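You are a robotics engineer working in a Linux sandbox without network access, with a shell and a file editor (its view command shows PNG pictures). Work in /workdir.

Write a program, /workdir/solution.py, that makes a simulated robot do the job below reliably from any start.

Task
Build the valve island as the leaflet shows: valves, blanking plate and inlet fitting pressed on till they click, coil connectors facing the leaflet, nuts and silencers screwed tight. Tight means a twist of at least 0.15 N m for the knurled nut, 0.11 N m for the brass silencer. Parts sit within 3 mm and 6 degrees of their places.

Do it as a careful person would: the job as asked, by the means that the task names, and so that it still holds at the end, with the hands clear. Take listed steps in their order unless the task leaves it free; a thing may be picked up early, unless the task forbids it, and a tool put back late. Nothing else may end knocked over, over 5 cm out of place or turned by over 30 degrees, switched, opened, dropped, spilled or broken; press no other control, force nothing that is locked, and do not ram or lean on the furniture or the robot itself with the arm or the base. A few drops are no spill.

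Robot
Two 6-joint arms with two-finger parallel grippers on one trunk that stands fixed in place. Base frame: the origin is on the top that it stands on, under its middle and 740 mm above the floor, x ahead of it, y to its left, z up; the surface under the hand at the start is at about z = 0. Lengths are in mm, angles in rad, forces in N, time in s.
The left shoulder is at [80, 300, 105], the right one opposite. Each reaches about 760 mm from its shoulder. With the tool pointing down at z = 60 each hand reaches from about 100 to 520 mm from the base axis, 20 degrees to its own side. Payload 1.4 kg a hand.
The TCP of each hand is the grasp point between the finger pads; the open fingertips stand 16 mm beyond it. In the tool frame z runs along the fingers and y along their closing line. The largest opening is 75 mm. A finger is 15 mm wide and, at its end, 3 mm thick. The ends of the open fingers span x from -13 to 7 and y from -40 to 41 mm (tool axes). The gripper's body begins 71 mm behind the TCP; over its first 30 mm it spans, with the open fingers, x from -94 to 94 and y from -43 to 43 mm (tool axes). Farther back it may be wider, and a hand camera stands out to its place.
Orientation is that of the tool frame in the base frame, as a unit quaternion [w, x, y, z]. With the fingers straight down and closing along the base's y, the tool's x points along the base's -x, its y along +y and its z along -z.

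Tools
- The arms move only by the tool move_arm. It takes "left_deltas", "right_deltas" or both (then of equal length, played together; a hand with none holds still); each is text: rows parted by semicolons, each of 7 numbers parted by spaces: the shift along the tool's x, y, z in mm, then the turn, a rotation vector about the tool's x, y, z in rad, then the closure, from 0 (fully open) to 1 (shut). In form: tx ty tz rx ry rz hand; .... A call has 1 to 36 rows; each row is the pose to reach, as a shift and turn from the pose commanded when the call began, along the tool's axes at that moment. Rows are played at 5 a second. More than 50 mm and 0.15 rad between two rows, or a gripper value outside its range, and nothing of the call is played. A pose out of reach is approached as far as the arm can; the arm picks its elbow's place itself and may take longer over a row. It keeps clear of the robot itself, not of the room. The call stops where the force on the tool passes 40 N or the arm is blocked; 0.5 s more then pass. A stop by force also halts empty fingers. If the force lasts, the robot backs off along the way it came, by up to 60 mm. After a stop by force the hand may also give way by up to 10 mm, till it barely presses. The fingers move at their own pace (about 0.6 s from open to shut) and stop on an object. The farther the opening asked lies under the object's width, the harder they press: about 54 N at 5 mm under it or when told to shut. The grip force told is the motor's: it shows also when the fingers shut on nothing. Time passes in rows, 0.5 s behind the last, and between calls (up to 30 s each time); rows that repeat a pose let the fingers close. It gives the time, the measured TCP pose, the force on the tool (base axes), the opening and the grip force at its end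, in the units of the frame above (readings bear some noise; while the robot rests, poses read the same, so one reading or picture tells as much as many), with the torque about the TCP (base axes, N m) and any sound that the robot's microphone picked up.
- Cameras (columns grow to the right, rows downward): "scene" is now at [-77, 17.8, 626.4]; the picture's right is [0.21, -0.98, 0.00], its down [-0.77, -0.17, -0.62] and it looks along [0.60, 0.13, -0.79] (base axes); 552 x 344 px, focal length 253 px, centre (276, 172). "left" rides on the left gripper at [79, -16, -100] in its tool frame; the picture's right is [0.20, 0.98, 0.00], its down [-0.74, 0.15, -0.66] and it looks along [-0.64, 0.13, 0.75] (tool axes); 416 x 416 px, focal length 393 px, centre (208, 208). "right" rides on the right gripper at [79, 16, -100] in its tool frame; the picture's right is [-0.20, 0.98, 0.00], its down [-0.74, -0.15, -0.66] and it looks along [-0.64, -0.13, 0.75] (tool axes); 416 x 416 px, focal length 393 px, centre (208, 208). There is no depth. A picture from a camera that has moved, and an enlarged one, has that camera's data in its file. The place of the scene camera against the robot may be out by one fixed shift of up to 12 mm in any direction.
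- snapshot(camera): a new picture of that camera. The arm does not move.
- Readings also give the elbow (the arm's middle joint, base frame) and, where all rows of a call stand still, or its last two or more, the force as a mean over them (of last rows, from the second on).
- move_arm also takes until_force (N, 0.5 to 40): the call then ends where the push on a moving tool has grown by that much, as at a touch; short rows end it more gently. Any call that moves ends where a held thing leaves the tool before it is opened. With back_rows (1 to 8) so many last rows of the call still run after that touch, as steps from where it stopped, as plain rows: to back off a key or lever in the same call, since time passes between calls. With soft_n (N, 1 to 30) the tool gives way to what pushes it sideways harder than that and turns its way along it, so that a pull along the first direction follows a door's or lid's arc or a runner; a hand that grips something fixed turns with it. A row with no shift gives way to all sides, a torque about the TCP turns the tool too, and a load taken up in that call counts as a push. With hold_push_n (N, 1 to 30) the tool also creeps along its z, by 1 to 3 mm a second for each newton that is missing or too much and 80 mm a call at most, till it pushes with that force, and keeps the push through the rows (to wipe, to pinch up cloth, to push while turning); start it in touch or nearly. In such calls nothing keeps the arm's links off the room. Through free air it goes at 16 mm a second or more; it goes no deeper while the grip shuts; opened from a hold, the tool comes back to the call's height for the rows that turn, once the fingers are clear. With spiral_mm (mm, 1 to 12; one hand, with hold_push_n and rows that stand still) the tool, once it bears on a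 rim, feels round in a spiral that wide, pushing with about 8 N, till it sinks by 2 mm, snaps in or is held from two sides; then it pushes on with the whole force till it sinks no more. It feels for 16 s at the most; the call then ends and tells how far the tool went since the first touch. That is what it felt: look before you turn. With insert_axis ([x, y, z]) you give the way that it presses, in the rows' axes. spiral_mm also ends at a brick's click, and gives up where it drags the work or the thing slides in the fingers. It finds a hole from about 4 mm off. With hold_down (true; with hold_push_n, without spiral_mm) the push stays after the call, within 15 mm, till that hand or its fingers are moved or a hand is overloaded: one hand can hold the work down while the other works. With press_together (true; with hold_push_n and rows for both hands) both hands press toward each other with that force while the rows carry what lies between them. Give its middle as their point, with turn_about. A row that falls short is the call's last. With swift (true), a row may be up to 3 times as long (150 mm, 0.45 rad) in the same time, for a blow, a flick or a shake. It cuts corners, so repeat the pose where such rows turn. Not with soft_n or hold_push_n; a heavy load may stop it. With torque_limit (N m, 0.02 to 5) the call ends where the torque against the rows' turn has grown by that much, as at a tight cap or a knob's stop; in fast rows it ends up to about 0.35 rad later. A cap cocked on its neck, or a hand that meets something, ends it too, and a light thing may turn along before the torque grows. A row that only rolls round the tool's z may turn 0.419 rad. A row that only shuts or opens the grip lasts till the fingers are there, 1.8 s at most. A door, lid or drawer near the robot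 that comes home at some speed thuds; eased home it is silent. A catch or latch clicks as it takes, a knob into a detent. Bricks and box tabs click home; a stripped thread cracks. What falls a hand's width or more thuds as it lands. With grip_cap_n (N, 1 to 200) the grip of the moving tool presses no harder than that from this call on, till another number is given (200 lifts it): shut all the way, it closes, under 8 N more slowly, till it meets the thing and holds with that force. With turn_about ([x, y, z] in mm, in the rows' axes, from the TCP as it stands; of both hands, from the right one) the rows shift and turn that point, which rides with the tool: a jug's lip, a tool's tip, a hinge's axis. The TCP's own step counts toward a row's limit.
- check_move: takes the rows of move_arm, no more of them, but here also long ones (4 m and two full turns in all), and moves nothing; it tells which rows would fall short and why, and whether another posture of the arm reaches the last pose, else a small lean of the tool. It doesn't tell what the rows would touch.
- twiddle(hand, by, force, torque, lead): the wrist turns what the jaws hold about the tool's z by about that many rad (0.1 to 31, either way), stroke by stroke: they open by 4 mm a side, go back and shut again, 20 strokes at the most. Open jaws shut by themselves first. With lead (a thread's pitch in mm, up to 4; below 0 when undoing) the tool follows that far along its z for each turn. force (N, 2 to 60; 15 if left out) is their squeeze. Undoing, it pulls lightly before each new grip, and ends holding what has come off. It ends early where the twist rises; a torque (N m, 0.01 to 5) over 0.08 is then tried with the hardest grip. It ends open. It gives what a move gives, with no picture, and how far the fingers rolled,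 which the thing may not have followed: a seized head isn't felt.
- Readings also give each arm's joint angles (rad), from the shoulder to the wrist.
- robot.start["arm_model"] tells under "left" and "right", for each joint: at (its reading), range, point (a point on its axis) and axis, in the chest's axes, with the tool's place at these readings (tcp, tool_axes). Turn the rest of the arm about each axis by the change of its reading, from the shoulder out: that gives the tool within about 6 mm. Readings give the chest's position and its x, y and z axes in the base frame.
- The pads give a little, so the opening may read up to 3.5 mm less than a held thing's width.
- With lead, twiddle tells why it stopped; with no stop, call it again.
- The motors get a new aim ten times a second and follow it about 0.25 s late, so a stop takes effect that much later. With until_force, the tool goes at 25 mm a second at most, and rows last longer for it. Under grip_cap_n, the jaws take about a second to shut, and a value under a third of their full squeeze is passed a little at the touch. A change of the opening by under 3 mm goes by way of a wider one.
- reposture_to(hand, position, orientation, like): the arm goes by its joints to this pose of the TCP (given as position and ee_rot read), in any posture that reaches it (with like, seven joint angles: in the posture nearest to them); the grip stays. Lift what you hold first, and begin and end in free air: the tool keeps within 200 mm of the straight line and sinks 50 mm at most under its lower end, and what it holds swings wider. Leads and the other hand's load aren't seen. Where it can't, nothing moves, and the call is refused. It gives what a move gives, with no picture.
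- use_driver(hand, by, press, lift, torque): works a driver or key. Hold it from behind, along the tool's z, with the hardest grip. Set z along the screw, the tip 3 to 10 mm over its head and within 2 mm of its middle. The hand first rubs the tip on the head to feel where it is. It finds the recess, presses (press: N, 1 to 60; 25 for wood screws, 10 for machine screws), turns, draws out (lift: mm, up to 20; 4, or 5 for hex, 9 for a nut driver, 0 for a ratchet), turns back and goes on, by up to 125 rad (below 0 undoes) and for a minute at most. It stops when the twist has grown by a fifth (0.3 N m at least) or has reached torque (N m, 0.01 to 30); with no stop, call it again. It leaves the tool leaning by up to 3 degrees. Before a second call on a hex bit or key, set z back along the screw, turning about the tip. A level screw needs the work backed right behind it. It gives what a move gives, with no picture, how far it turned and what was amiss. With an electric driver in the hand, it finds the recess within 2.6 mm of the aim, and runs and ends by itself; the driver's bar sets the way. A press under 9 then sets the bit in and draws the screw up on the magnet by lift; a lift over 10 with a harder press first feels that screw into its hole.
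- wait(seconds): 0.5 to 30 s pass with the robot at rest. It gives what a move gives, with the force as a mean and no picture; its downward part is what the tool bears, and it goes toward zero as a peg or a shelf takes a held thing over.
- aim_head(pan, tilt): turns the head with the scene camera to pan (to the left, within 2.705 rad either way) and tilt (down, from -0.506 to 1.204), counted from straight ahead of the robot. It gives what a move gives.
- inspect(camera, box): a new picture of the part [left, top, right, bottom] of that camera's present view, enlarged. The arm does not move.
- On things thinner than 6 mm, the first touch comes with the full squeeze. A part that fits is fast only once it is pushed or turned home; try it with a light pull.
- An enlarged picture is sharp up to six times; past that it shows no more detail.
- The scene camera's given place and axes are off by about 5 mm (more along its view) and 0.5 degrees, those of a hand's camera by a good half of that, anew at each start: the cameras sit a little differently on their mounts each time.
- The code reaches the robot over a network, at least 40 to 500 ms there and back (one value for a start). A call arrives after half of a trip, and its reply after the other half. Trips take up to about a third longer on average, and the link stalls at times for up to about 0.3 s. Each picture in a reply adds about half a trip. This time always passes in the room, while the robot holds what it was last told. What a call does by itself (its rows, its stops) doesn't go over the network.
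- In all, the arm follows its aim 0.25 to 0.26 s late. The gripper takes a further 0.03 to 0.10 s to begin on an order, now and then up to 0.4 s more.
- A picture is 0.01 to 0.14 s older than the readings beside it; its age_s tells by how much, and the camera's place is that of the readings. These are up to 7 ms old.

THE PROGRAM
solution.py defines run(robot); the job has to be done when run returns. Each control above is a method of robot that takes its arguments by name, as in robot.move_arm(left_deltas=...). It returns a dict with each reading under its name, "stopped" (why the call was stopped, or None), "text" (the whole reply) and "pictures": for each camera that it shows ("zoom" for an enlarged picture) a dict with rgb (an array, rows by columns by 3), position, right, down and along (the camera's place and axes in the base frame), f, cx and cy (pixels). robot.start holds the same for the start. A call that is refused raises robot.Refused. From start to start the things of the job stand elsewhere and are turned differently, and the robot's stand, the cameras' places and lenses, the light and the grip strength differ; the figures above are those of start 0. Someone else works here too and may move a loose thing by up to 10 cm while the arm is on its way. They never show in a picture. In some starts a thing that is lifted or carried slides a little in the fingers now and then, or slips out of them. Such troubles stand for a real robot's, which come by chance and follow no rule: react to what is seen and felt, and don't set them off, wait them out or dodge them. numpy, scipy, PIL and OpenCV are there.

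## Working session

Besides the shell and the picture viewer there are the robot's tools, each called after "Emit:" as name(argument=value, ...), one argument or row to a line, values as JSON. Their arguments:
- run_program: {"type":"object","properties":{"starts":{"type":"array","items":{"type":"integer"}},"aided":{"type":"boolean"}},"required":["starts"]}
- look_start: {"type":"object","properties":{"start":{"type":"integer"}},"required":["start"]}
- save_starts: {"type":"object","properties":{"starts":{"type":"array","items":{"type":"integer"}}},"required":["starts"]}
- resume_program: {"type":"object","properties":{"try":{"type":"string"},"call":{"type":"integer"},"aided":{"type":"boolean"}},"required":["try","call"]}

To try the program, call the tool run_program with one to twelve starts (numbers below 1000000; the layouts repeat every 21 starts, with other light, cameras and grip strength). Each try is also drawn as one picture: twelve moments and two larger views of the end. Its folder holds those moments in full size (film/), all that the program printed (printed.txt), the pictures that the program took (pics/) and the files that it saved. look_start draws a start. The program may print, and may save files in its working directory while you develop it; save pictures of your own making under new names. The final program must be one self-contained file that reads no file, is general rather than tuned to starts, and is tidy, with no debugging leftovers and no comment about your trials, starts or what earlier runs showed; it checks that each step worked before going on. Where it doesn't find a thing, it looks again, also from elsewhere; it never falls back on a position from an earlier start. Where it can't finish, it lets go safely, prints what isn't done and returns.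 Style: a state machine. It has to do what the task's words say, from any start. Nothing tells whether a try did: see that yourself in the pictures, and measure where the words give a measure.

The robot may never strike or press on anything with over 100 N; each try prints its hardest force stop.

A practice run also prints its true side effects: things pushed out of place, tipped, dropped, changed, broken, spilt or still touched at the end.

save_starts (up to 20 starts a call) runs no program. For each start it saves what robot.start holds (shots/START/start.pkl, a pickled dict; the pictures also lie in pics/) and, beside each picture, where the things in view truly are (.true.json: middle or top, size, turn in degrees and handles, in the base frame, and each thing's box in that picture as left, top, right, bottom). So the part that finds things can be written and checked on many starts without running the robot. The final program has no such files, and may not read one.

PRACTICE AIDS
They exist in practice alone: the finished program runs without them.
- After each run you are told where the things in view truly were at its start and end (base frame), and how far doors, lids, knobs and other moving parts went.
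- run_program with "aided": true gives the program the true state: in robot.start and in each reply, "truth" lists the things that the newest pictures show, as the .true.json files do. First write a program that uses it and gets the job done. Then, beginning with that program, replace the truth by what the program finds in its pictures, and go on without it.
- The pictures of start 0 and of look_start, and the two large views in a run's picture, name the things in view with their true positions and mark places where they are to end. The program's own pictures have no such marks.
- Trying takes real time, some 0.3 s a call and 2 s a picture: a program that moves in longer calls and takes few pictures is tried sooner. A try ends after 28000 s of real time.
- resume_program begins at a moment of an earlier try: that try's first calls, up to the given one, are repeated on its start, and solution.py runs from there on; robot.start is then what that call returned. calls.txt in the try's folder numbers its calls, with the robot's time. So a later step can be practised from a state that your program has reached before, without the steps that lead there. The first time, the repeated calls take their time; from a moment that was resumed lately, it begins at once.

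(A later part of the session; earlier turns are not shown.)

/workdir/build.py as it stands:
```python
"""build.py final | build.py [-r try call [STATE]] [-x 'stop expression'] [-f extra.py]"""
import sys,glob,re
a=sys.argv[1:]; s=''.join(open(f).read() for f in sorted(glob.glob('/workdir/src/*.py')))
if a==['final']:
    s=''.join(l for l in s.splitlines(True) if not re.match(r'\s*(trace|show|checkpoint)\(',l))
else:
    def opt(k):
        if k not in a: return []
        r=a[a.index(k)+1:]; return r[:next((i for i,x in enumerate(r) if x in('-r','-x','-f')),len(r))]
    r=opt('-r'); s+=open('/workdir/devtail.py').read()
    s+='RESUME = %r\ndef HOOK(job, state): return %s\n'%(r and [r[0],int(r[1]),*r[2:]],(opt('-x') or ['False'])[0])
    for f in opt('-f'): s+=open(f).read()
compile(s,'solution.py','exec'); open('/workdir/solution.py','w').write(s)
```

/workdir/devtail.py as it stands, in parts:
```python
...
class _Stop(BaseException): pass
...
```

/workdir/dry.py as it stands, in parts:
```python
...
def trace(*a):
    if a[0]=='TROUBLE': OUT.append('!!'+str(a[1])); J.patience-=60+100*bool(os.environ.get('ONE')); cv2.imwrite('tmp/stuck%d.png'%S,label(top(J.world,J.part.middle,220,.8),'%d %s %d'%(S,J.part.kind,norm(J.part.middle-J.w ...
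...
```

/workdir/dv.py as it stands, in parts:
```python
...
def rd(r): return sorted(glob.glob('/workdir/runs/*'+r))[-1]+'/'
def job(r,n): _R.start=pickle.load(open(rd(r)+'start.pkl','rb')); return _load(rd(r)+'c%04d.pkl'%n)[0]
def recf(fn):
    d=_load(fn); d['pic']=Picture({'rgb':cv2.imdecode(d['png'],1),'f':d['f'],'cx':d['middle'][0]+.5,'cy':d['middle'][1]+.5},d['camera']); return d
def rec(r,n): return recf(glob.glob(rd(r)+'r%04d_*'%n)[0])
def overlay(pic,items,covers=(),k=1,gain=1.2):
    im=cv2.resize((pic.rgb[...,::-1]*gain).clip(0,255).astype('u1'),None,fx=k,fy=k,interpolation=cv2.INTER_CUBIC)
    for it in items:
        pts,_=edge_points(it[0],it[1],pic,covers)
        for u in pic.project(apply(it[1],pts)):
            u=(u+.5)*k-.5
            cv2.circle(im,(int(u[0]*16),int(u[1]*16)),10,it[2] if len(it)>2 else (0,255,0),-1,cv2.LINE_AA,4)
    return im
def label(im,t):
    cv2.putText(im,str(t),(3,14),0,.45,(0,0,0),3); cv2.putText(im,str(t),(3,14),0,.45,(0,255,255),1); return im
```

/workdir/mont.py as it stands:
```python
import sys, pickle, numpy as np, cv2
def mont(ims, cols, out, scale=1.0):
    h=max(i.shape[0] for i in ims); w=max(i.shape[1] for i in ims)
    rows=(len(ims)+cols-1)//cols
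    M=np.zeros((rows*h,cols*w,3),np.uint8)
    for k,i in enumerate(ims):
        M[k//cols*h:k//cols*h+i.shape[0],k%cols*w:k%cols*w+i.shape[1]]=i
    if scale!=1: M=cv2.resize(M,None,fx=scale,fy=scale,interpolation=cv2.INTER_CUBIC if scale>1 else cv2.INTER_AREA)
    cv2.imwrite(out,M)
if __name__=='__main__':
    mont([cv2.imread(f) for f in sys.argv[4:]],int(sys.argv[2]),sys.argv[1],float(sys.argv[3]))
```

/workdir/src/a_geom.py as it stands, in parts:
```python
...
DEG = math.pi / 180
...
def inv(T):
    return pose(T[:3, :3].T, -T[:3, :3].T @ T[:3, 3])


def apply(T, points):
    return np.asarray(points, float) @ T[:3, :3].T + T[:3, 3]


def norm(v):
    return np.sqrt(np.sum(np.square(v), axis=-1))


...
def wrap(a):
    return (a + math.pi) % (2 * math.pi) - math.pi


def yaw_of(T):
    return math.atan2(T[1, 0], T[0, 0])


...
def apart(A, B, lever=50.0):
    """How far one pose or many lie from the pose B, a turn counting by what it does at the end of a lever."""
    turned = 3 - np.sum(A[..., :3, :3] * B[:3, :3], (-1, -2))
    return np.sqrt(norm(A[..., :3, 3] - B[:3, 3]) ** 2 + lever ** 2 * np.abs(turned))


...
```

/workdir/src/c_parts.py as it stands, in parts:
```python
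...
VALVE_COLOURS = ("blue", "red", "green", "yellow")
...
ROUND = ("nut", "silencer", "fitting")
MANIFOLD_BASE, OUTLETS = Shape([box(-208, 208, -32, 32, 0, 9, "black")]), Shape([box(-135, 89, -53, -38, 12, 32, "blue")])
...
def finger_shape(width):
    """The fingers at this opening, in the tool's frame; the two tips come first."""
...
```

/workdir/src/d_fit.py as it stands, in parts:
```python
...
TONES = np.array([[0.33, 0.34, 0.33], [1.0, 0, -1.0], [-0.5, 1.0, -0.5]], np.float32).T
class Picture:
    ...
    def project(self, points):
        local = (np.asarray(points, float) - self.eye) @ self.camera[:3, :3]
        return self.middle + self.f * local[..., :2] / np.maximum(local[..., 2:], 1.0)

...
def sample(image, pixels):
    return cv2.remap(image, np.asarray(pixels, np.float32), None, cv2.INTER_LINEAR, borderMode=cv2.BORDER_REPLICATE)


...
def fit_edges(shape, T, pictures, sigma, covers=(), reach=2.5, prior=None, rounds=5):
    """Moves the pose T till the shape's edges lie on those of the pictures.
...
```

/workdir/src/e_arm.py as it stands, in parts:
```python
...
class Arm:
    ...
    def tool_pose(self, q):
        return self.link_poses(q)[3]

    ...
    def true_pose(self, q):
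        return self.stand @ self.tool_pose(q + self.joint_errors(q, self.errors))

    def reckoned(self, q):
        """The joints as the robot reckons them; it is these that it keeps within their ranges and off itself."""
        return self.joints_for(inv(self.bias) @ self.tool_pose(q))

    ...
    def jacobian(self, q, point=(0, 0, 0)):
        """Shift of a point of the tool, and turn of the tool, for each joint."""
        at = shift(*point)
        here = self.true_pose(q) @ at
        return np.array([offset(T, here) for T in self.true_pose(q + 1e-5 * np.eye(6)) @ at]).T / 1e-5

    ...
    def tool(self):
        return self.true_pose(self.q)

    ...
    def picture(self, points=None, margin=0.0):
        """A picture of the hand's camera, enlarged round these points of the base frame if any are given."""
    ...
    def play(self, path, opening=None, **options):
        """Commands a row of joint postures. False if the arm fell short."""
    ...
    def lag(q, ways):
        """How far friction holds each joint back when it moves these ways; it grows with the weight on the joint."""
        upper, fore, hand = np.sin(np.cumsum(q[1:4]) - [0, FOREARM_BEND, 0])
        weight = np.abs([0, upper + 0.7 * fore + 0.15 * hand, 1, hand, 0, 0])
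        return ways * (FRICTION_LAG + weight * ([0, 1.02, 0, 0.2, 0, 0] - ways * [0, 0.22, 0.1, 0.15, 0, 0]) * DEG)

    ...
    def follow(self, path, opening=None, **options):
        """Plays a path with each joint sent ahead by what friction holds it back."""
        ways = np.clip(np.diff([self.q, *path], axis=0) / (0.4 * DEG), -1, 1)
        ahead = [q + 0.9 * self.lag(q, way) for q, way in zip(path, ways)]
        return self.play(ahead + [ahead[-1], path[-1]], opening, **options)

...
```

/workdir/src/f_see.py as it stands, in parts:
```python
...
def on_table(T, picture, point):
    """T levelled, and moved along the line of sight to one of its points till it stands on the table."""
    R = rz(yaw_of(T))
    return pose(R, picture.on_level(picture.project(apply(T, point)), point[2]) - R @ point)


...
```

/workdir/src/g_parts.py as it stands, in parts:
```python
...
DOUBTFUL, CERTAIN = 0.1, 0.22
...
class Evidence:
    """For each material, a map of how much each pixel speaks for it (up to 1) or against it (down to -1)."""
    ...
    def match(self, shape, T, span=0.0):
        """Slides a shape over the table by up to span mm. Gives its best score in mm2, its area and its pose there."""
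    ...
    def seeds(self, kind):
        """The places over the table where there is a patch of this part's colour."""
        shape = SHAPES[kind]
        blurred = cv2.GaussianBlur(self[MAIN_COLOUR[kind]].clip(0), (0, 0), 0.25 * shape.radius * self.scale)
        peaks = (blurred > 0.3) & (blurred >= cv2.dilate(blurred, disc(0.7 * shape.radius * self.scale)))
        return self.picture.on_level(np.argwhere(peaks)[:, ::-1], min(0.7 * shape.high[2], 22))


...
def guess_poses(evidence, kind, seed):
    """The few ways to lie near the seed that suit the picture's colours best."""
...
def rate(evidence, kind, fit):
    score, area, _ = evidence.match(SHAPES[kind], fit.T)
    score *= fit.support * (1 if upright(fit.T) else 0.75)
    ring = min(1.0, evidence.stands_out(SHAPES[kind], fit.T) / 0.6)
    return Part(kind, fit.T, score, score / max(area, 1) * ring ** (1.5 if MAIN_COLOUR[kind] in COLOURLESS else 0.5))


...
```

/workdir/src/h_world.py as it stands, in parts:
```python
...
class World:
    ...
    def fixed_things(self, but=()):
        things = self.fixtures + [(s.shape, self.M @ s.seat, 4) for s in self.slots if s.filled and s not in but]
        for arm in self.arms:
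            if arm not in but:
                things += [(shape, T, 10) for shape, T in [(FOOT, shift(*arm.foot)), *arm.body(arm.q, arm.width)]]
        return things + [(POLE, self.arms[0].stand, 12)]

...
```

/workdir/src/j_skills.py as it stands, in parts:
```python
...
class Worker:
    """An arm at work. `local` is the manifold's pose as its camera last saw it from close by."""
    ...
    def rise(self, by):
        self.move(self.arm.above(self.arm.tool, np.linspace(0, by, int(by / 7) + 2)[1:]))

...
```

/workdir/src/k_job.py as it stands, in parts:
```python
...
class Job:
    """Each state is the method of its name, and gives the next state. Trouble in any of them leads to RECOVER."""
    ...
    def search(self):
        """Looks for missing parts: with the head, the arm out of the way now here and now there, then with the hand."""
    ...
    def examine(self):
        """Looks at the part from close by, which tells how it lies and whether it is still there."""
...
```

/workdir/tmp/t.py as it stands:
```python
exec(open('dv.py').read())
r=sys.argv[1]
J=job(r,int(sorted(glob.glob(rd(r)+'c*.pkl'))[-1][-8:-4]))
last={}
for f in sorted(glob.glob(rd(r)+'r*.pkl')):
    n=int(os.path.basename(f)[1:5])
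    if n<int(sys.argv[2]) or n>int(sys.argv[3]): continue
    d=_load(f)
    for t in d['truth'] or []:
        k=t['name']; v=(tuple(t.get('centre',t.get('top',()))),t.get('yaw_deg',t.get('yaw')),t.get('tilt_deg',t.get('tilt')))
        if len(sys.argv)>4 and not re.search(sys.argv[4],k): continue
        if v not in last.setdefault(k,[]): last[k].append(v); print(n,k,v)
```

```bash
cd /workdir; cat > tmp/x1.py <<'E'
def _exp(job):
    arm=job.arm
    job.worker.rise(100)
    for q in ([10,10,85,40,0,90],[10,30,65,20,0,90],[10,42,55,10,0,90],[10,50,53,2,12,90]):
        q=np.array(q)*DEG
        arm.play([q,q]); trace('arrive',(arm.q-q)/DEG, arm.tool[:3,3],(arm.tool-arm.true_pose(q))[:3,3])
        e=[]
        for s in (1,-1):
            d=np.array([0,1,1,1,0,0])*s*DEG
            arm.play([q-d*k for k in (2,4,4,4,3.5,3,2.5,2,1.5,1,.5,0,0,0)]); e.append((arm.q-q)/DEG)
            trace('ramp',s,'%s'%e[-1].round(2),(arm.tool-arm.true_pose(q))[:3,3],'model %s'%(-arm.lag(q,np.sign(d))/DEG).round(2))
        job.robot.wait(seconds=3); arm.picture(); trace('later','%s'%((arm.q-q)/DEG).round(2))
    a=np.array([10,12,81,48,6,90])*DEG
    for mode in (0,1):
        arm.play([a,a,a])
        arm.follow([q]) if mode==0 else arm.play([q])
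        for i in range(4):
            trace('dyn',mode,(arm.tool-arm.true_pose(q))[:3,3]); arm.picture()
    raise _Stop()
Job.push=Job.fetch=_exp
E
python3 build.py -r 036_start12 75 -f tmp/x1.py
```

```text
(no output)
```

Emit:
resume_program(
  try="036_start12",
  call=75,
  aided=true,
)

```text
start 12: the program ran to its end; ended at 944 s after 342 calls; force stops 0; side effects: none; picture: runs/037_start12/film.png
truly, at the start (base frame, mm): solenoid coil middle [189.0, 86.0, 14.0], turned -86.0 degrees; solenoid coil middle [243.0, 239.0, 14.0], turned 96.0 degrees; solenoid coil middle [351.0, 70.0, 14.0], turned -71.0 degrees; solenoid coil middle [365.0, -156.0, 14.0], turned 155.0 degrees; blue valve middle [379.0, 493.0, 33.0], turned 15.0 degrees; knurled nut middle [120.0, -30.0, 8.0], turned -1.0 degrees; red valve middle [332.0, 321.0, 33.0], turned -131.0 degrees; knurled nut middle [479.0, 166.0, 8.0], turned -68.0 degrees; green valve middle [651.0, 332.0, 33.0], turned -19.0 degrees; knurled nut middle [155.0, -70.0, 8.0], turned 25.0 degrees; yellow valve middle [780.0, 536.0, 33.0], turned 60.0 degrees; knurled nut middle [252.0, 28.0, 8.0], turned -178.0 degrees; brass silencer middle [699.0, 397.0, 22.0], turned -70.0 degrees; brass silencer middle [303.0, -30.0, 22.0], turned -172.0 degrees; blue inlet fitting middle [472.0, 387.0, 20.0], turned 91.0 degrees; blanking plate middle [538.0, 460.0, 8.0], turned 92.0 degrees
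truly, at the end (base frame, mm): solenoid coil middle [365.0, -156.0, 14.0], turned 155.0 degrees; blue valve middle [375.0, 491.0, 33.0], turned 14.0 degrees; knurled nut middle [120.0, -30.0, 8.0], turned -1.0 degrees; green valve middle [651.0, 332.0, 33.0], turned -19.0 degrees; knurled nut middle [155.0, -70.0, 8.0], turned 25.0 degrees; brass silencer middle [699.0, 397.0, 22.0], turned -70.0 degrees; blue inlet fitting middle [472.0, 387.0, 20.0], turned 91.0 degrees; blanking plate middle [538.0, 460.0, 8.0], turned 92.0 degrees; leaflet middle [703.0, 36.0, 133.0], turned -131.0 degrees
```

```bash
cd /workdir; d=$(ls -d runs/*|tail -1); grep -v "^==" $d/log.txt | cut -c1-140 | sed 's/ M (.*//' | head -60
```

```text
   #76 move_arm 17 t 117.60 F (1.30 0.00 -1.00)
   #77 move_arm 12 t 120.60 F (2.90 0.40 -0.10)
arrive [-0.1 2.0 -0.9 2.7 1.1 0.2] [552.5 425.9 236.9] [0.8 -3.7 -19.0]
   #78 move_arm 14 t 123.90 F (-1.60 -0.60 -1.20)
ramp 1 [-0.02 -0.6   0.25  0.52  0.82  0.08] [-2.4 -3.0 1.1] model [-0.   -0.94 -0.78 -0.72 -0.   -0.  ]
   #79 move_arm 14 t 127.30 F (0.10 0.30 -2.20)
ramp -1 [0.03 1.76 1.66 2.13 0.71 0.12] [-4.6 -2.7 -34.2] model [-0.    1.36  0.98  0.93 -0.   -0.  ]
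   #80 wait 1 t 130.80 F (0.10 -0.80 -2.30)
later [-0.1   1.85  1.43  2.12  0.45  0.01]
   #82 move_arm 5 t 132.50 F (-3.80 -1.00 -2.50)
arrive [0.1 -0.5 0.5 3.4 0.7 0.1] [669.4 449.0 284.8] [-6.2 -2.1 -12.9]
   #83 move_arm 16 t 136.30 F (-0.90 0.00 -0.30)
ramp 1 [ 0.06 -0.57 -0.85  1.29  0.81  0.11] [-2.3 -2.2 7.8] model [-0.   -1.22 -0.78 -0.73 -0.   -0.  ]
   #84 move_arm 16 t 140.00 F (0.90 -0.10 -1.10)
ramp -1 [0.06 2.07 1.86 2.12 0.7  0.07] [1.7 -1.1 -45.8] model [-0.    1.81  0.98  1.   -0.   -0.  ]
   #85 wait 1 t 143.60 F (1.10 0.40 -1.80)
later [-0.06  2.23  1.34  2.43  0.43  0.02]
   #87 move_arm 3 t 144.80 F (0.30 -0.50 -1.20)
arrive [0.1 1.0 0.3 4.1 0.8 -0.1] [728.4 459.3 258.3] [-0.6 -1.1 -30.6]
   #88 move_arm 16 t 148.60 F (1.20 -0.10 -0.50)
ramp 1 [ 0.01 -1.11  0.14  0.72  0.62 -0.06] [-3.4 -2.3 8.5] model [-0.   -1.37 -0.78 -0.73 -0.   -0.  ]
   #89 move_arm 16 t 152.30 F (0.50 0.20 -2.00)
ramp -1 [0.05 2.65 1.39 2.84 0.66 0.03] [4.1 -0.7 -54.2] model [-0.    2.03  0.98  1.01 -0.   -0.  ]
   #90 wait 1 t 155.90 F (-0.20 0.50 -3.30)
later [-0.07  2.71  0.96  3.04  0.39  0.01]
   #92 move_arm 3 t 157.10 F (-1.10 -0.10 -1.50)
arrive [0.0 1.6 -0.7 5.1 -0.8 -0.0] [767.7 434.1 209.4] [-1.1 3.0 -34.2]
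   #93 move_arm 16 t 160.90 F (-5.80 -0.50 -3.00)
ramp 1 [ 0.02  0.04  0.84  1.87 -0.42  0.05] [-2.2 1.1 -15.6] model [-0.   -1.45 -0.78 -0.73 -0.   -0.  ]
   #94 move_arm 16 t 164.70 F (1.70 0.70 -1.60)
ramp -1 [ 0.03  2.75  0.73  2.75 -0.22 -0.01] [2.1 1.4 -51.4] model [-0.    2.16  0.98  1.02 -0.   -0.  ]
   #95 wait 1 t 168.20 F (3.20 0.40 -1.60)
later [-0.11  2.73  0.49  2.94 -0.62  0.03]
   #97 move_arm 10 t 171.50 F (-1.70 0.00 -1.30)
  !97 stopped in row 10 (left hand): the arm was blocked; the commanded pose is now the measured one
TROUBLE the left arm was stopped: stopped in row 10 (left hand): the arm was blocked; the commanded pose is now the measured one
   #98 reposture_to 1 t 172.20 F (-1.50 0.50 -2.80)
   #99 move_arm 5 t 173.80 F (-2.10 -0.30 -2.00)
   #100 check_move 6 t None F None M None w None None None
  !100 every row is in reach
   #101 move_arm 16 t 177.70 F (0.30 0.30 -1.40)
   #102 move_arm 5 t 179.30 F (0.00 -0.10 -1.80)
load 0.87 [-1.4 -0.8 0.7 1.8 -2.3 1.2] 8.10
   #104 move_arm 5 t 181.00 F (1.00 0.40 -0.20)
   #105 move_arm 3 t 182.20 F (-0.20 -0.90 2.30)
set down [-1.6 0.1 -1.4 -0.3 0.3 -0.1]
   #106 move_arm 3 t 183.50 F (0.10 0.00 -0.50)
   #107 move_arm 8 t 185.70 F (-0.80 -0.10 -0.60)
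   #108 check_move 7 t None F None M None w None None None
  !108 every row is in reach
   #109 move_arm 19 t 190.20 F (-0.10 0.50 -0.30)
examine blue ((0.62 [-1.9 -1.2 -0.5 0.3 -0.3 -1.0]))
hemmed in yellow [790.1 539.7 33.4]
   #111 move_arm 17 t 195.70 F (0.00 0.00 -0.30)
   #112 move_arm 17 t 199.60 F (-0.80 -0.10 1.20)
arrive [0.2 -0.8 -1.2 1.7 0.4 -1.0] [546.9 429.3 265.4] [-4.8 -0.3 9.4]
   #113 move_arm 14 t 203.00 F (0.10 -0.30 -0.10)
ramp 1 [ 0.14 -0.85 -0.53 -0.59  0.33 -0.43] [-0.0 0.3 12.8] model [-0.   -0.94 -0.78 -0.72 -0.   -0.  ]
   #114 move_arm 14 t 206.40 F (0.10 -0.70 -1.40)
ramp -1 [ 0.14  1.07  1.03  0.75  0.35 -0.43] [-1.6 -0.1 -19.7] model [-0.    1.36  0.98  0.93 -0.   -0.  ]
```

```bash
cd /workdir; cat > tmp/t2.py <<'E'
exec(open('dv.py').read())
J=job('036_start12',75); arm=J.arm
L=open(rd('037_start12')+'log.txt').read().split('\n')
R=[];F=[]
for i,l in enumerate(L):
    if l.startswith('ramp'):
        R.append(np.array(re.findall(r'\[(.*?)\]',l)[0].split(),float)); F.append(np.array(' '.join(re.findall(r'\((.*?)\)',L[i-1])[:2]).split(),float))
R=np.array(R);F=np.array(F); n=len(R)//8; R=R[:n*8].reshape(n,4,2,6); F=F[:n*8].reshape(n,4,2,6); print(n)
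com=apply(arm.load.T,[0,2,22])
for k,q in enumerate(([10,10,85,40,0,90],[10,30,65,20,0,90],[10,42,55,10,0,90],[10,50,53,2,12,90])):
    q=np.array(q)*DEG; lev=-arm.jacobian(q,com)[2]
    sag=R[0,k].mean(0)-R[1:,k].mean((0,1))
    print('unl',R[1:,k].mean(0)[:,1:4].ravel(),'sag',sag[1:5],'lev',lev[1:5].round(),'kp/W',(lev/1000/(sag*DEG))[1:5],'dF',(F[0,k].mean(0)-F[1:,k].mean((0,1)))[2])
E
./py tmp/t2.py; grep -A1 "^dyn\|TROUBLE" runs/037_start12/log.txt | grep -v "^--" | cut -c1-100 | head -24; for s in 4 5 7 3; do awk '/^fetch/{k=$3} /^at grip/{c=3} c>0{c--; if(c==0) print k, $9}' runs/036_start$s/log.txt; done | tr -d ')' | sort | awk '{a[$1]=a[$1]" "$2} END{for(k in a)print k,a[k]}'
```

```text
13
unl [-1.06 -0.66 -0.79  1.31  1.1   0.82] sag [0.45 0.73 1.31 0.39] lev [508. 462. 213.  36.] kp/W [64.6  36.11  9.31  5.27] dF -1.5458333333333336
unl [-1.36 -0.48 -1.01  1.57  1.14  0.79] sag [0.65 0.17 1.81 0.47] lev [643. 511. 262.  18.] kp/W [ 57.01 169.76   8.28   2.23] dF -0.7375
unl [-1.22  0.04 -0.75  1.82  0.36  0.9 ] sag [0.47 0.56 1.7  0.72] lev [700. 523. 273.  11.] kp/W [85.44 53.35  9.2   0.85] dF -0.9208333333333334
unl [-0.9   0.05 -0.58  1.3   0.66  0.71] sag [ 1.19  0.43  2.24 -0.21] lev [737. 535. 282.   2.] kp/W [35.42 71.1   7.21 -0.53] dF -2.0458333333333334
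TROUBLE the left arm was stopped: stopped in row 10 (left hand): the arm was blocked; the commanded 
== 97 t171 RECOVER silencer
TROUBLE the left arm was stopped: stopped in row 10 (left hand): the arm was blocked; the commanded 
== 132 t250 RECOVER silencer
TROUBLE the left arm was stopped: stopped in row 10 (left hand): the arm was blocked; the commanded 
== 155 t308 RECOVER silencer
TROUBLE the left arm was stopped: stopped in row 10 (left hand): the arm was blocked; the commanded 
== 178 t366 RECOVER silencer
TROUBLE the left arm was stopped: stopped in row 10 (left hand): the arm was blocked; the commanded 
== 201 t424 RECOVER silencer
TROUBLE the left arm was stopped: stopped in row 10 (left hand): the arm was blocked; the commanded 
== 224 t481 RECOVER silencer
TROUBLE the left arm was stopped: stopped in row 10 (left hand): the arm was blocked; the commanded 
== 247 t539 RECOVER silencer
TROUBLE the left arm was stopped: stopped in row 3 (left hand): the arm was blocked; the commanded p
== 265 t583 RECOVER silencer
TROUBLE the left arm was stopped: stopped in row 10 (left hand): the arm was blocked; the commanded 
== 268 t591 RECOVER silencer
TROUBLE the left arm was stopped: stopped in row 10 (left hand): the arm was blocked; the commanded 
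== 291 t649 RECOVER silencer
TROUBLE the left arm was stopped: stopped in row 10 (left hand): the arm was blocked; the commanded 
== 314 t706 RECOVER silencer
TROUBLE the left arm was stopped: stopped in row 10 (left hand): the arm was blocked; the commanded 
== 337 t764 RECOVER silencer
nut  -0.30 -0.50 -1.50 nut
fitting  -0.40 -0.90 -1.10 0.40
red  -0.20 -0.90 -1.10 -1.30 -2.50
yellow  -0.30 -0.50 -0.70 -0.90 -1.20 -1.30 -1.40 -1.50 -1.70 -1.70 -1.70 -1.90 -2.50
plate  -0.40 -0.70 -0.80 -0.90 -1.20 -1.60
silencer  -0.40 -0.70 -1.10 -1.60 -1.70 -2.10 -2.80 0.00
coil  -0.60 -0.80 -1.40 -1.40 -2.30
green  -0.90
blue  -1.30 -2.00 -2.10 -2.20
```

```bash
cd /workdir; ./raw 037_start12 129 134 150; ./raw 037_start12 263 266 150; cat > tmp/t2.py <<'E'
exec(open('dv.py').read())
J=job('036_start12',75); arm=J.arm
for a in ([10,12,81,48,6,90],[10,50,53,2,12,90]):
    a=np.array(a)*DEG; print((inv(arm.bias)@arm.tool_pose(a))[:3,3],arm.reckoned(a)/DEG)
E
./py tmp/t2.py; grep -c "was blocked" runs/03[0-6]*/log.txt | grep -v ":0"
```

```text
#129 16 t 243.9 F (3.5 0.7 0.6) M (-0.03 0.05 0.04) w 27.0 0.1 (788.5 434.5 199.1)
ramp -1 [ 0.04  1.16 -0.4   0.39 -0.51 -0.44] [2.1 2.4 -12.6] model [-0.    2.16  0.98  1.02 -0.   -0.  ]
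#130 wait 1 t 247.4 F (4.3 0.2 1.1) M (-0.03 0.02 0.04) w 27.0 0.1 (788.4 434.4 199.0)
later [-0.06  1.14 -0.56  0.56 -0.73 -0.37]
#132 10 t 250.6 F (-1.4 -0.4 -2.6) M (0.02 -0.01 0.01) w 27.0 0.1 (546.3 407.4 192.2)
!132 stopped in row 10 (left hand): the arm was blocked; the commanded pose is now the measured one
TROUBLE the left arm was stopped: stopped in row 10 (left hand): the arm was blocked; the commanded pose is now the measured one
== 132 t250 RECOVER silencer
#133 reposture_to 1 t 251.4 F (-1.8 -0.4 -1.7) M (0.02 0.0 0.03) w 27.0 0.1 (541.6 407.2 181.2)
== 133 t251 CHOOSE silencer
hemmed in yellow [790.1 539.7 33.4]
== 133 t251 FETCH silencer
#134 17 t 256.1 F (0.1 -0.5 1.1) M (-0.02 -0.02 0.0) w 27.0 0.0 (542.7 407.5 286.4)
#263 wait 1 t 581.2 F (1.6 -0.7 -0.5) M (0.03 0.04 0.02) w 27.0 0.0 (749.5 461.9 232.1)
later [-0.    1.93 -0.2   1.06  0.05 -0.07]
#265 3 t 583.0 F (3.6 0.6 1.1) M (-0.02 0.07 -0.04) w 27.0 0.0 (787.1 434.7 202.7)
!265 stopped in row 3 (left hand): the arm was blocked; the commanded pose is now the measured one
TROUBLE the left arm was stopped: stopped in row 3 (left hand): the arm was blocked; the commanded pose is now the measured one
== 265 t583 RECOVER silencer
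#266 reposture_to 1 t 583.8 F (3.1 0.6 -0.6) M (0.01 0.01 -0.03) w 27.0 0.0 (787.9 434.7 184.1)
== 266 t583 CHOOSE silencer
hemmed in yellow [790.1 539.7 33.4]
== 266 t583 FETCH silencer
[551.79 408.91 217.86] [ 9.35 18.27 73.65 49.03  5.59 89.49]
[786.97 432.19 211.57] [ 9.55 62.28 30.66 12.04 11.56 89.88]
runs/033_start12/log.txt:2
runs/036_start12/log.txt:2
```

```bash
cd /workdir; bash lg 036_start3 437 22 | cut -c1-120| grep -v "every row"; ./py tmp/t.py 036_start3 430 500 'yellow' | head; bash lg 036_start9 127 24 | cut -c1-120| grep -v "every row";  ./py tmp/t.py 036_start9 100 190 'silencer' | head -12; python3 mont.py tmp/m.png 4 0.9 $(ls runs/036_start3/o04[4-6]* | head -4) $(ls runs/036_start9/o01[3-7]* | head -8)
```

```text
== 439 t606 CHOOSE blue valve
== 439 t606 EXAMINE blue valve
examine yellow ((0.12 [-22.9 20.7 35.1 65.2 62.0 -1.1]))
== 442 t610 CHOOSE blue valve
== 442 t610 FETCH yellow valve
fetch right yellow tilt 40.02 width 26.00 44.00 9.00 False
locate 0.47 [-0.8 4.0 -6.0 0.1 0.2 1.5]
locate 0.47 [1.0 -4.0 1.5 -0.5 0.3 -0.1]
at grip [-0.4 -0.6 0.6 0.1 -0.2 0.0]
load 0.34 [-3.0 1.0 -1.1 0.3 -1.1 -0.2] 25.20
TROUBLE the yellow is not held as it should be
== 459 t630 RECOVER yellow valve
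== 461 t632 SET_DOWN yellow valve
load 0.39 [-2.8 1.1 -1.2 0.2 -0.9 -0.5] 25.20
TROUBLE the yellow is not held as it should be
== 465 t640 RECOVER yellow valve
== 467 t642 SET_DOWN yellow valve
442 yellow valve ((263.0, -302.0, 33.0), 44.0, 0)
459 yellow valve ((267.0, -303.0, 55.0), 44.0, 1)
465 yellow valve ((422.0, -521.0, 38.0), -30.0, 88)
471 yellow valve ((422.0, -522.0, 39.0), -30.0, 88)
477 yellow valve ((423.0, -522.0, 39.0), -30.0, 88)
483 yellow valve ((417.0, -521.0, 36.0), -30.0, 88)
490 yellow valve ((416.0, -522.0, 35.0), -29.0, 90)
== 128 t189 CHOOSE silencer
== 128 t189 VERIFY silencer
island 0.96 167 [-1.7 0.6 -0.2 0.1 0.1 0.1]
seated 0.91 [-0.1 0.0 0.9 0.3 0.1 -0.5]
== 130 t189 CHOOSE silencer
== 130 t189 EXAMINE silencer
examine silencer ((0.67 [1.2 5.0 0.1 0.1 0.0 0.2]))
== 133 t194 CHOOSE silencer
== 133 t194 FETCH silencer
fetch right silencer tilt -9.97 width 16 34 9.00 True
locate 0.84 [-1.8 -3.0 3.1 0.4 -0.2 -32.5]
locate 0.88 [0.8 -0.4 0.3 0.2 -0.1 0.3]
at grip [-0.2 0.7 0.9 -0.2 0.1 -0.1]
load 0.21 [-2.8 4.0 -0.4 -3.2 -0.2 -18.7] 0.00
TROUBLE the silencer is not held as it should be
== 146 t209 RECOVER silencer
  !147 stopped (right hand): the held thing left the tool; the commanded pose is now the measured one
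== 148 t213 CHOOSE silencer
== 148 t213 EXAMINE silencer
examine silencer ((0.53 [16.9 -13.0 9.0 -109.0 28.1 -107.0]))
== 151 t217 CHOOSE silencer
129 brass silencer ((386.0, -17.0, 22.0), -32.0, 0)
129 brass silencer ((230.0, -103.0, 53.0), 75.0, 0)
146 brass silencer ((424.0, -30.0, 10.0), 97.0, 94)
151 brass silencer ((424.0, -32.0, 9.0), 95.0, 93)
164 brass silencer ((421.0, -35.0, 22.0), 96.0, 94)
171 brass silencer ((452.0, -16.0, 9.0), -144.0, 93)
```

View /workdir/tmp/m.png

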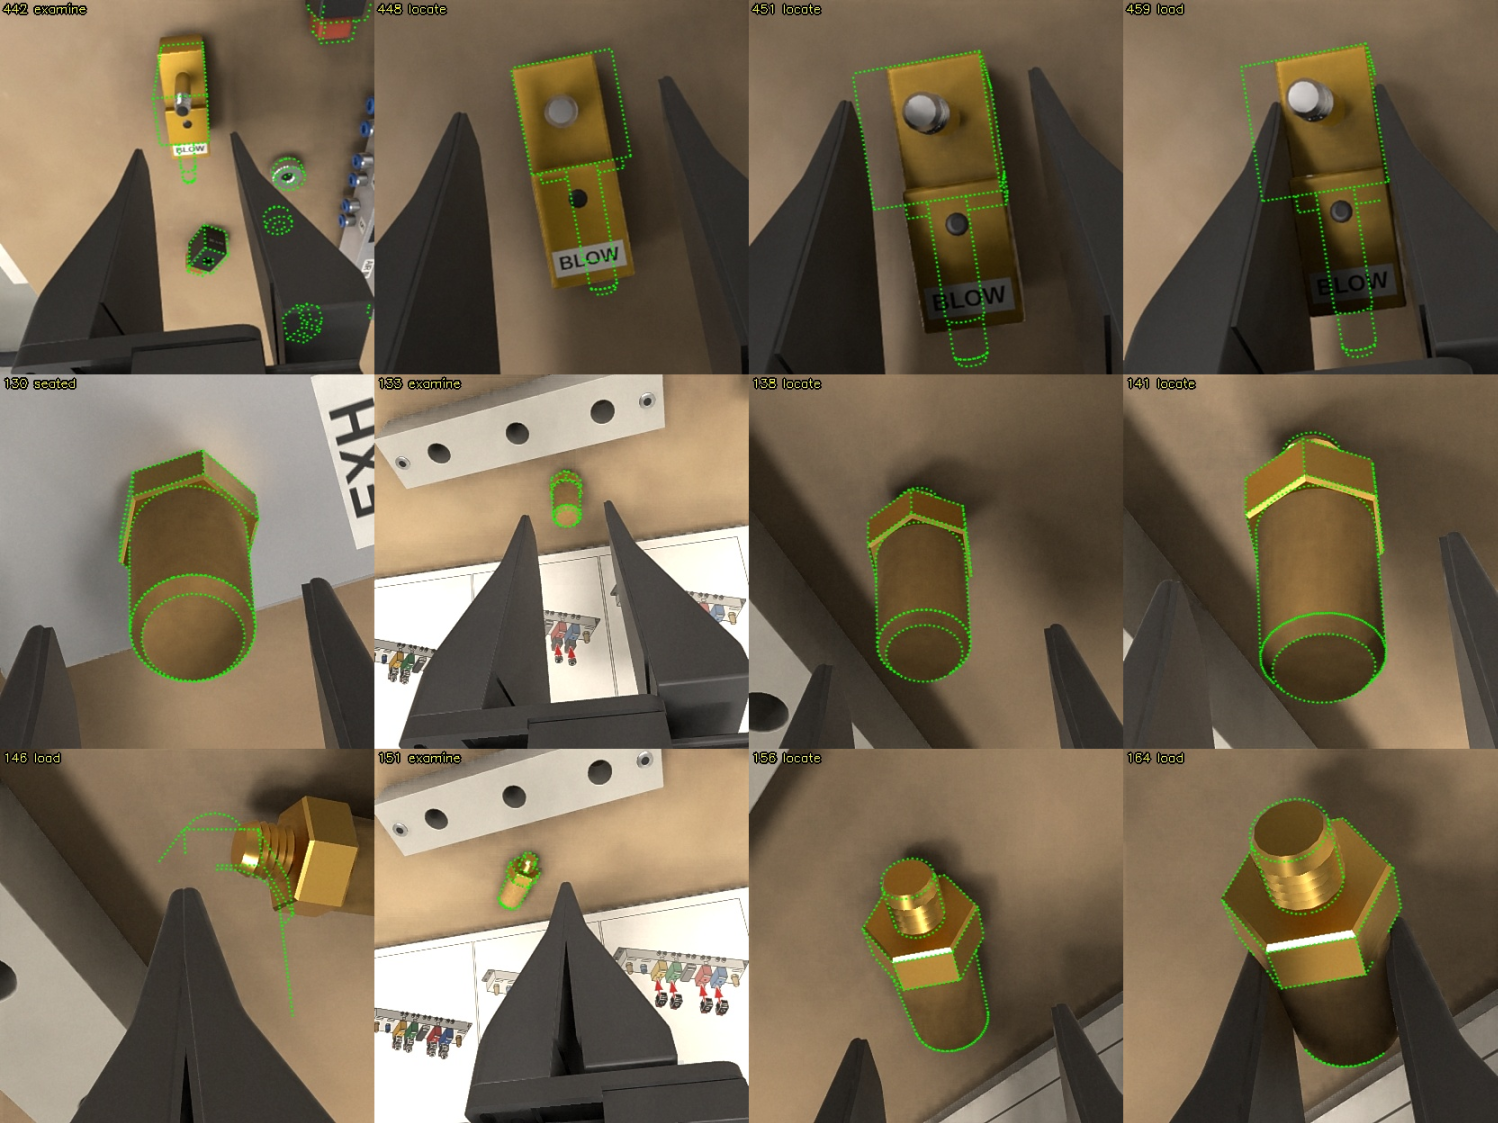

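```bash
cd /workdir; cat > tmp/t2.py <<'E'
exec(open('dv.py').read())
J=job('036_start3',439); arm=J.arm; part=J.part; w=J.world
d=rec('036_start3',442); pic=d['pic']
known=w.fixed_things([arm])+[(OUTLETS,w.M,2),(finger_shape(round(d['width'],1)),d['tool'],2)]
ev=Evidence(pic,arm.table,part.middle,known)
print(part.T[:3,3],part.quality,arm.table)
T=search(part.shape,part.T,pic,part.middle,14,covers=known)
f=fit_edges(part.shape,on_table(T,pic,part.shape.centre),[pic],[3,3,.5,.004,.004,.08],known,reach=3,rounds=4)
p=rate(ev,'yellow',f); print(f.support,p.score,p.quality,ev.match(part.shape,f.T)[:2])
for s in ev.seeds('yellow'):
    for T in guess_poses(ev,'yellow',s):
        f=fit_edges(part.shape,T,[pic],[3,3,.5,.004,.004,.08],known,reach=3,rounds=4); p=rate(ev,'yellow',f); print(s,T[2,:3],f.support,p.score,p.quality)
px=pic.project(apply(part.T,[[0,-15,34],[8,28,28],[-8,10,28],[0,35,14]]))
r=sample(pic.rgb,px[None])[0]/arm.table; print(np.log((r+.12)/1.12)@TONES)
ims=[ev.picture.rgb[...,::-1]]+[cv2.cvtColor(np.uint8((ev[n]+1)*127),8) for n in ('yellow','brass','bronze')]
cv2.imwrite('tmp/m.png',np.hstack(ims))
E
./py tmp/t2.py; sed -n '/^def fit_edges/,/^def /p' src/d_fit.py; grep -h "^examine" runs/036*/log.txt | sed 's/(//g' | awk '{a[$2]=a[$2]" "substr($3,3)} END{for(k in a)print k,a[k]}'
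```

```text
[ 260.43 -300.36   -0.08] 0.5038975280770871 [78. 66. 51.]
0.9105263157894737 1104.7965792605748 0.5434817914886765 (np.float64(1213.3604049682613), np.float64(2032.8124999999993))
[ 244.48 -286.38   22.  ] [0. 1. 0.] 0.3805309734513274 257.6163110479843 0.12294887328166296
[ 244.48 -286.38   22.  ] [ 0.    0.51 -0.86] 0.3627450980392157 246.56952479306378 0.10830782146023396
[ 244.48 -286.38   22.  ] [0. 1. 0.] 0.23417721518987342 122.85285780701452 0.04892708711667039
[ 244.48 -286.38   22.  ] [0. 1. 0.] 0.19095477386934673 94.76673746827856 0.03493704607125478
[[ 0.43  0.91  0.37]
 [ 0.22  0.8   0.29]
 [ 0.29  0.36  0.13]
 [-0.05  0.81  0.26]]
def fit_edges(shape, T, pictures, sigma, covers=(), reach=2.5, prior=None, rounds=5):
    """Moves the pose T till the shape's edges lie on those of the pictures.

    sigma: the spread of the prior pose (three shifts, three turns), or its 6 x 6 inverse covariance.
    reach: how far, in mm, the edges may lie from where T puts them.
    """
    prior = T if prior is None else prior
    sigma = np.asarray(sigma, float)
    stiffness = sigma if sigma.ndim == 2 else np.diag(sigma ** -2.0)
    normal_matrix, support, count = stiffness, 0.0, 0
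    for turn in range(rounds):
        views = []
        for picture in pictures:
            points, ways = edge_points(shape, T, picture, covers)
            if len(points) < 4:
                continue
            world = apply(T, points)
            pixels, normals = edge_normals(picture, world, ways @ T[:3, :3].T)
            scale = picture.scale(world.mean(0))
            fine = max(0.6, 0.1 * scale)
            width = fine * max(reach * scale / 2 / fine, 1) ** (1 - turn / max(rounds - 1, 1))
            places, strengths = find_steps(picture, pixels, normals, int(2.2 * width + 2))
            merit = np.clip((strengths - 0.02) / 0.06, 0, 1) * np.clip(strengths / 0.25, 0, 1) ** 0.5
            views.append((picture, points, pixels, normals, places, merit, width, fine))
        if not views:
            break
        for _ in range(3):
            normal_matrix, gradient = stiffness.copy(), -stiffness @ offset(T, prior)
            found = count = 0
            for picture, points, pixels, normals, places, merit, width, fine in views:
                world = apply(T, points)
                now = picture.project(world)
                misses = places - np.sum((now - pixels) * normals, 1)[:, None]
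                weights = merit / (1 + (misses / width) ** 2 / 2) ** 2
                pick = weights.argmax(1)[:, None]
                miss, weight = (np.take_along_axis(a, pick, 1)[:, 0] for a in (misses, weights))
                depth = (world - picture.eye) @ picture.camera[:3, 2]
                pull = np.c_[normals * picture.f, -np.sum(normals * (now - picture.middle), 1)]
                pull = pull @ picture.camera[:3, :3].T / depth[:, None]
                J = np.c_[pull, np.cross(world - T[:3, 3], pull)]
                found += np.sum((np.abs(miss) < 2 * fine) & (weight > 0.02))
                count += len(miss)
                weight = weight / (1.5 * width) ** 2
                normal_matrix += J.T @ (J * weight[:, None])
                gradient += J.T @ (weight * miss)
            T = nudge(T, np.linalg.solve(normal_matrix, gradient))
            support = found / count
    return Fit(T, support, count, np.linalg.inv(normal_matrix))


def slide_scores(shape, T, picture, span, grain, covers=()):
nut  55 60 48 29 41 54 11 24 46 52
fitting  45 24 20 18  25 26 34 26 47 47 47 36
red  63 51 67 48 68
plate  46 45 36 27 38 65 68 81 74 74 37 72 65 57  45
yellow  58 57  32  12 49 48 47 56 56 57 58 68 57 53 58 57
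silencer  52 71 73 56 49 72 77 69 73 63 58 30 23 69 54 73 45 71 70 67 53 38 34 42 44 42 42
coil  31 65 63 42 49 53 57 59     33 62 65 68 49
green  40 39 35 54 77 59
blue  51  56 59 64 54 44 71 64
```

View /workdir/tmp/m.png

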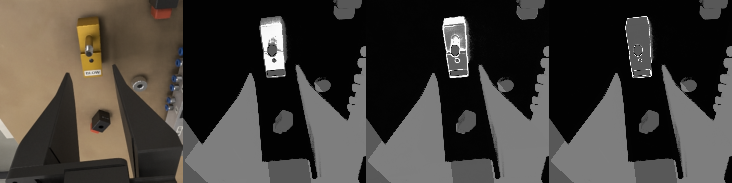

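```bash
cd /workdir; cp -r src bak/src_036; cat > tex.py <<'E'
"""regression test of EXAMINE on recorded pictures: ./py tex.py run-glob"""
exec(open('dv.py').read())
NAMES={'silencer':'brass silencer','fitting':'blue inlet fitting','plate':'blanking plate','coil':'solenoid coil','nut':'knurled nut',**{c:c+' valve' for c in VALVE_COLOURS}}
def trace(*a): pass
ims=[];N=0;t0=time.time();extra=0
for d in sorted(sum((glob.glob('runs/%s*'%a) for a in sys.argv[1:]),[])):
    r=d.split('/')[1]
    ns=[int(l.split()[1]) for l in open(d+'/log.txt') if l.startswith('==') and ' EXAMINE' in l]
    for f in sorted(glob.glob(d+'/r*_examine.pkl')):
        n=int(f[-16:-12]); b=max(k for k in ns if k<n)
        try: J0=job(r,b); J=job(r,n)
        except Exception as e: continue
        R=recf(f); part=J0.part; J.world.loose=J0.world.loose; J.world.not_found=J0.world.not_found; J.part=part
        arm=min(J.world.arms,key=lambda a:apart(a.tool,R['tool'])); J.worker=Worker(arm,J.world)
        viewer=arm if norm(R['pic'].eye-arm.tool[:3,3])<200 else J.head
        J.employ=lambda a:True; J.view_of=lambda p:(viewer,R['pic'])
        before=list(J.world.loose); J.examine(); N+=1
        def judge(p):
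            tr=[t for t in R['truth'] if t['name']==NAMES[p.kind]]
            t=min(tr,key=lambda t:norm(t['centre']-p.middle),default=None)
            if t is None or norm(t['centre']-p.middle)>22: return 'false'
            tilt=t.get('tilt_deg',t.get('tilt')); yaw=t.get('yaw_deg',t.get('yaw'))
            if abs(tilt-math.acos(min(1,p.T[2,2]))/DEG)>25 and p.kind!='nut': return 'tilt %d'%tilt
            if tilt<10 and p.kind not in ROUND and abs(wrap(yaw*DEG-yaw_of(p.T)))>12*DEG: return 'yaw %d'%(wrap(yaw*DEG-yaw_of(p.T))/DEG)
        new=[p for p in J.world.loose if p not in before]
        bad=[(p.kind,round(p.quality,2),judge(p)) for p in new if judge(p) and (p.checked or p.quality>CERTAIN)]
        tr=[t for t in R['truth'] if t['name']==NAMES[part.kind] and norm(t['centre']-part.middle)<110]
        miss=[t['centre'] for t in tr if not any(p.kind==part.kind and norm(p.middle-t['centre'])<22 for p in J.world.loose)]
        if bad or miss:
            print(r,n,part.kind,bad,'missed' if miss else '',miss or '')
            ims.append(label(overlay(R['pic'],[(p.shape,p.T) for p in new]),'%s %d %s'%(r,n,part.kind)))
print(N,'looks',(time.time()-t0)/N)
for i,im in enumerate(ims[:15]): cv2.imwrite('tmp/ex%02d.png'%i,im)
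if ims: os.system('python3 mont.py tmp/m.png 5 0.75 '+' '.join('tmp/ex%02d.png'%i for i in range(len(ims[:15]))))
E
./py tex.py 035 036
```

```text
035_start0 121 yellow [] missed [[763.0, 345.0, 33.0]]
035_start1 182 blue [('fitting', np.float64(0.25), 'false')]  
035_start1 317 silencer [] missed [[463.0, 265.0, 53.0]]
036_start0 440 blue [] missed [[453.0, 468.0, 33.0]]
036_start12 252 silencer [('green', np.float64(0.34), 'false'), ('silencer', np.float64(0.49), 'false')] missed [[699.0, 397.0, 22.0]]
036_start13 200 fitting [('fitting', np.float64(0.24), 'tilt 0')]  
036_start13 329 fitting [('fitting', np.float64(0.2), 'tilt 0')]  
036_start13 334 fitting [('fitting', np.float64(0.18), 'tilt 0')]  
036_start13 339 fitting [] missed [[278.0, -226.0, 20.0]]
036_start13 345 fitting [('fitting', np.float64(0.25), 'tilt 0')]  
036_start13 350 fitting [('fitting', np.float64(0.26), 'tilt 0')]  
036_start13 355 fitting [('fitting', np.float64(0.34), 'tilt 0')]  
036_start13 360 fitting [('fitting', np.float64(0.26), 'tilt 0')]  
036_start3 397 yellow [] missed [[263.0, -302.0, 33.0]]
036_start3 442 yellow [('yellow', np.float64(0.12), 'tilt 0')]  
036_start4 77 coil [] missed [[587.0, -251.0, 14.0]]
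036_start4 157 silencer [('silencer', np.float64(0.23), 'tilt 0')]  
036_start4 992 coil [] missed [[584.0, -232.0, 14.0]]
036_start4 998 coil [] missed [[584.0, -232.0, 14.0]]
036_start4 1004 coil [] missed [[584.0, -232.0, 14.0]]
036_start4 1010 coil [] missed [[584.0, -232.0, 14.0]]
036_start7 253 plate [] missed [[523.0, 234.0, 8.0]]
148 looks 0.5098531938887931
```

```bash
cd /workdir; sed -i 's/^for i,im in enumerate(ims\[:15\])/ims=[ims[int(i)] for i in os.environ["I"].split()] if "I" in os.environ else ims\n&/' tex.py; I="0 3 4 5 8 13 15 16 17 21" ./py tex.py 035 036 >/dev/null
```

```text
(no output)
```

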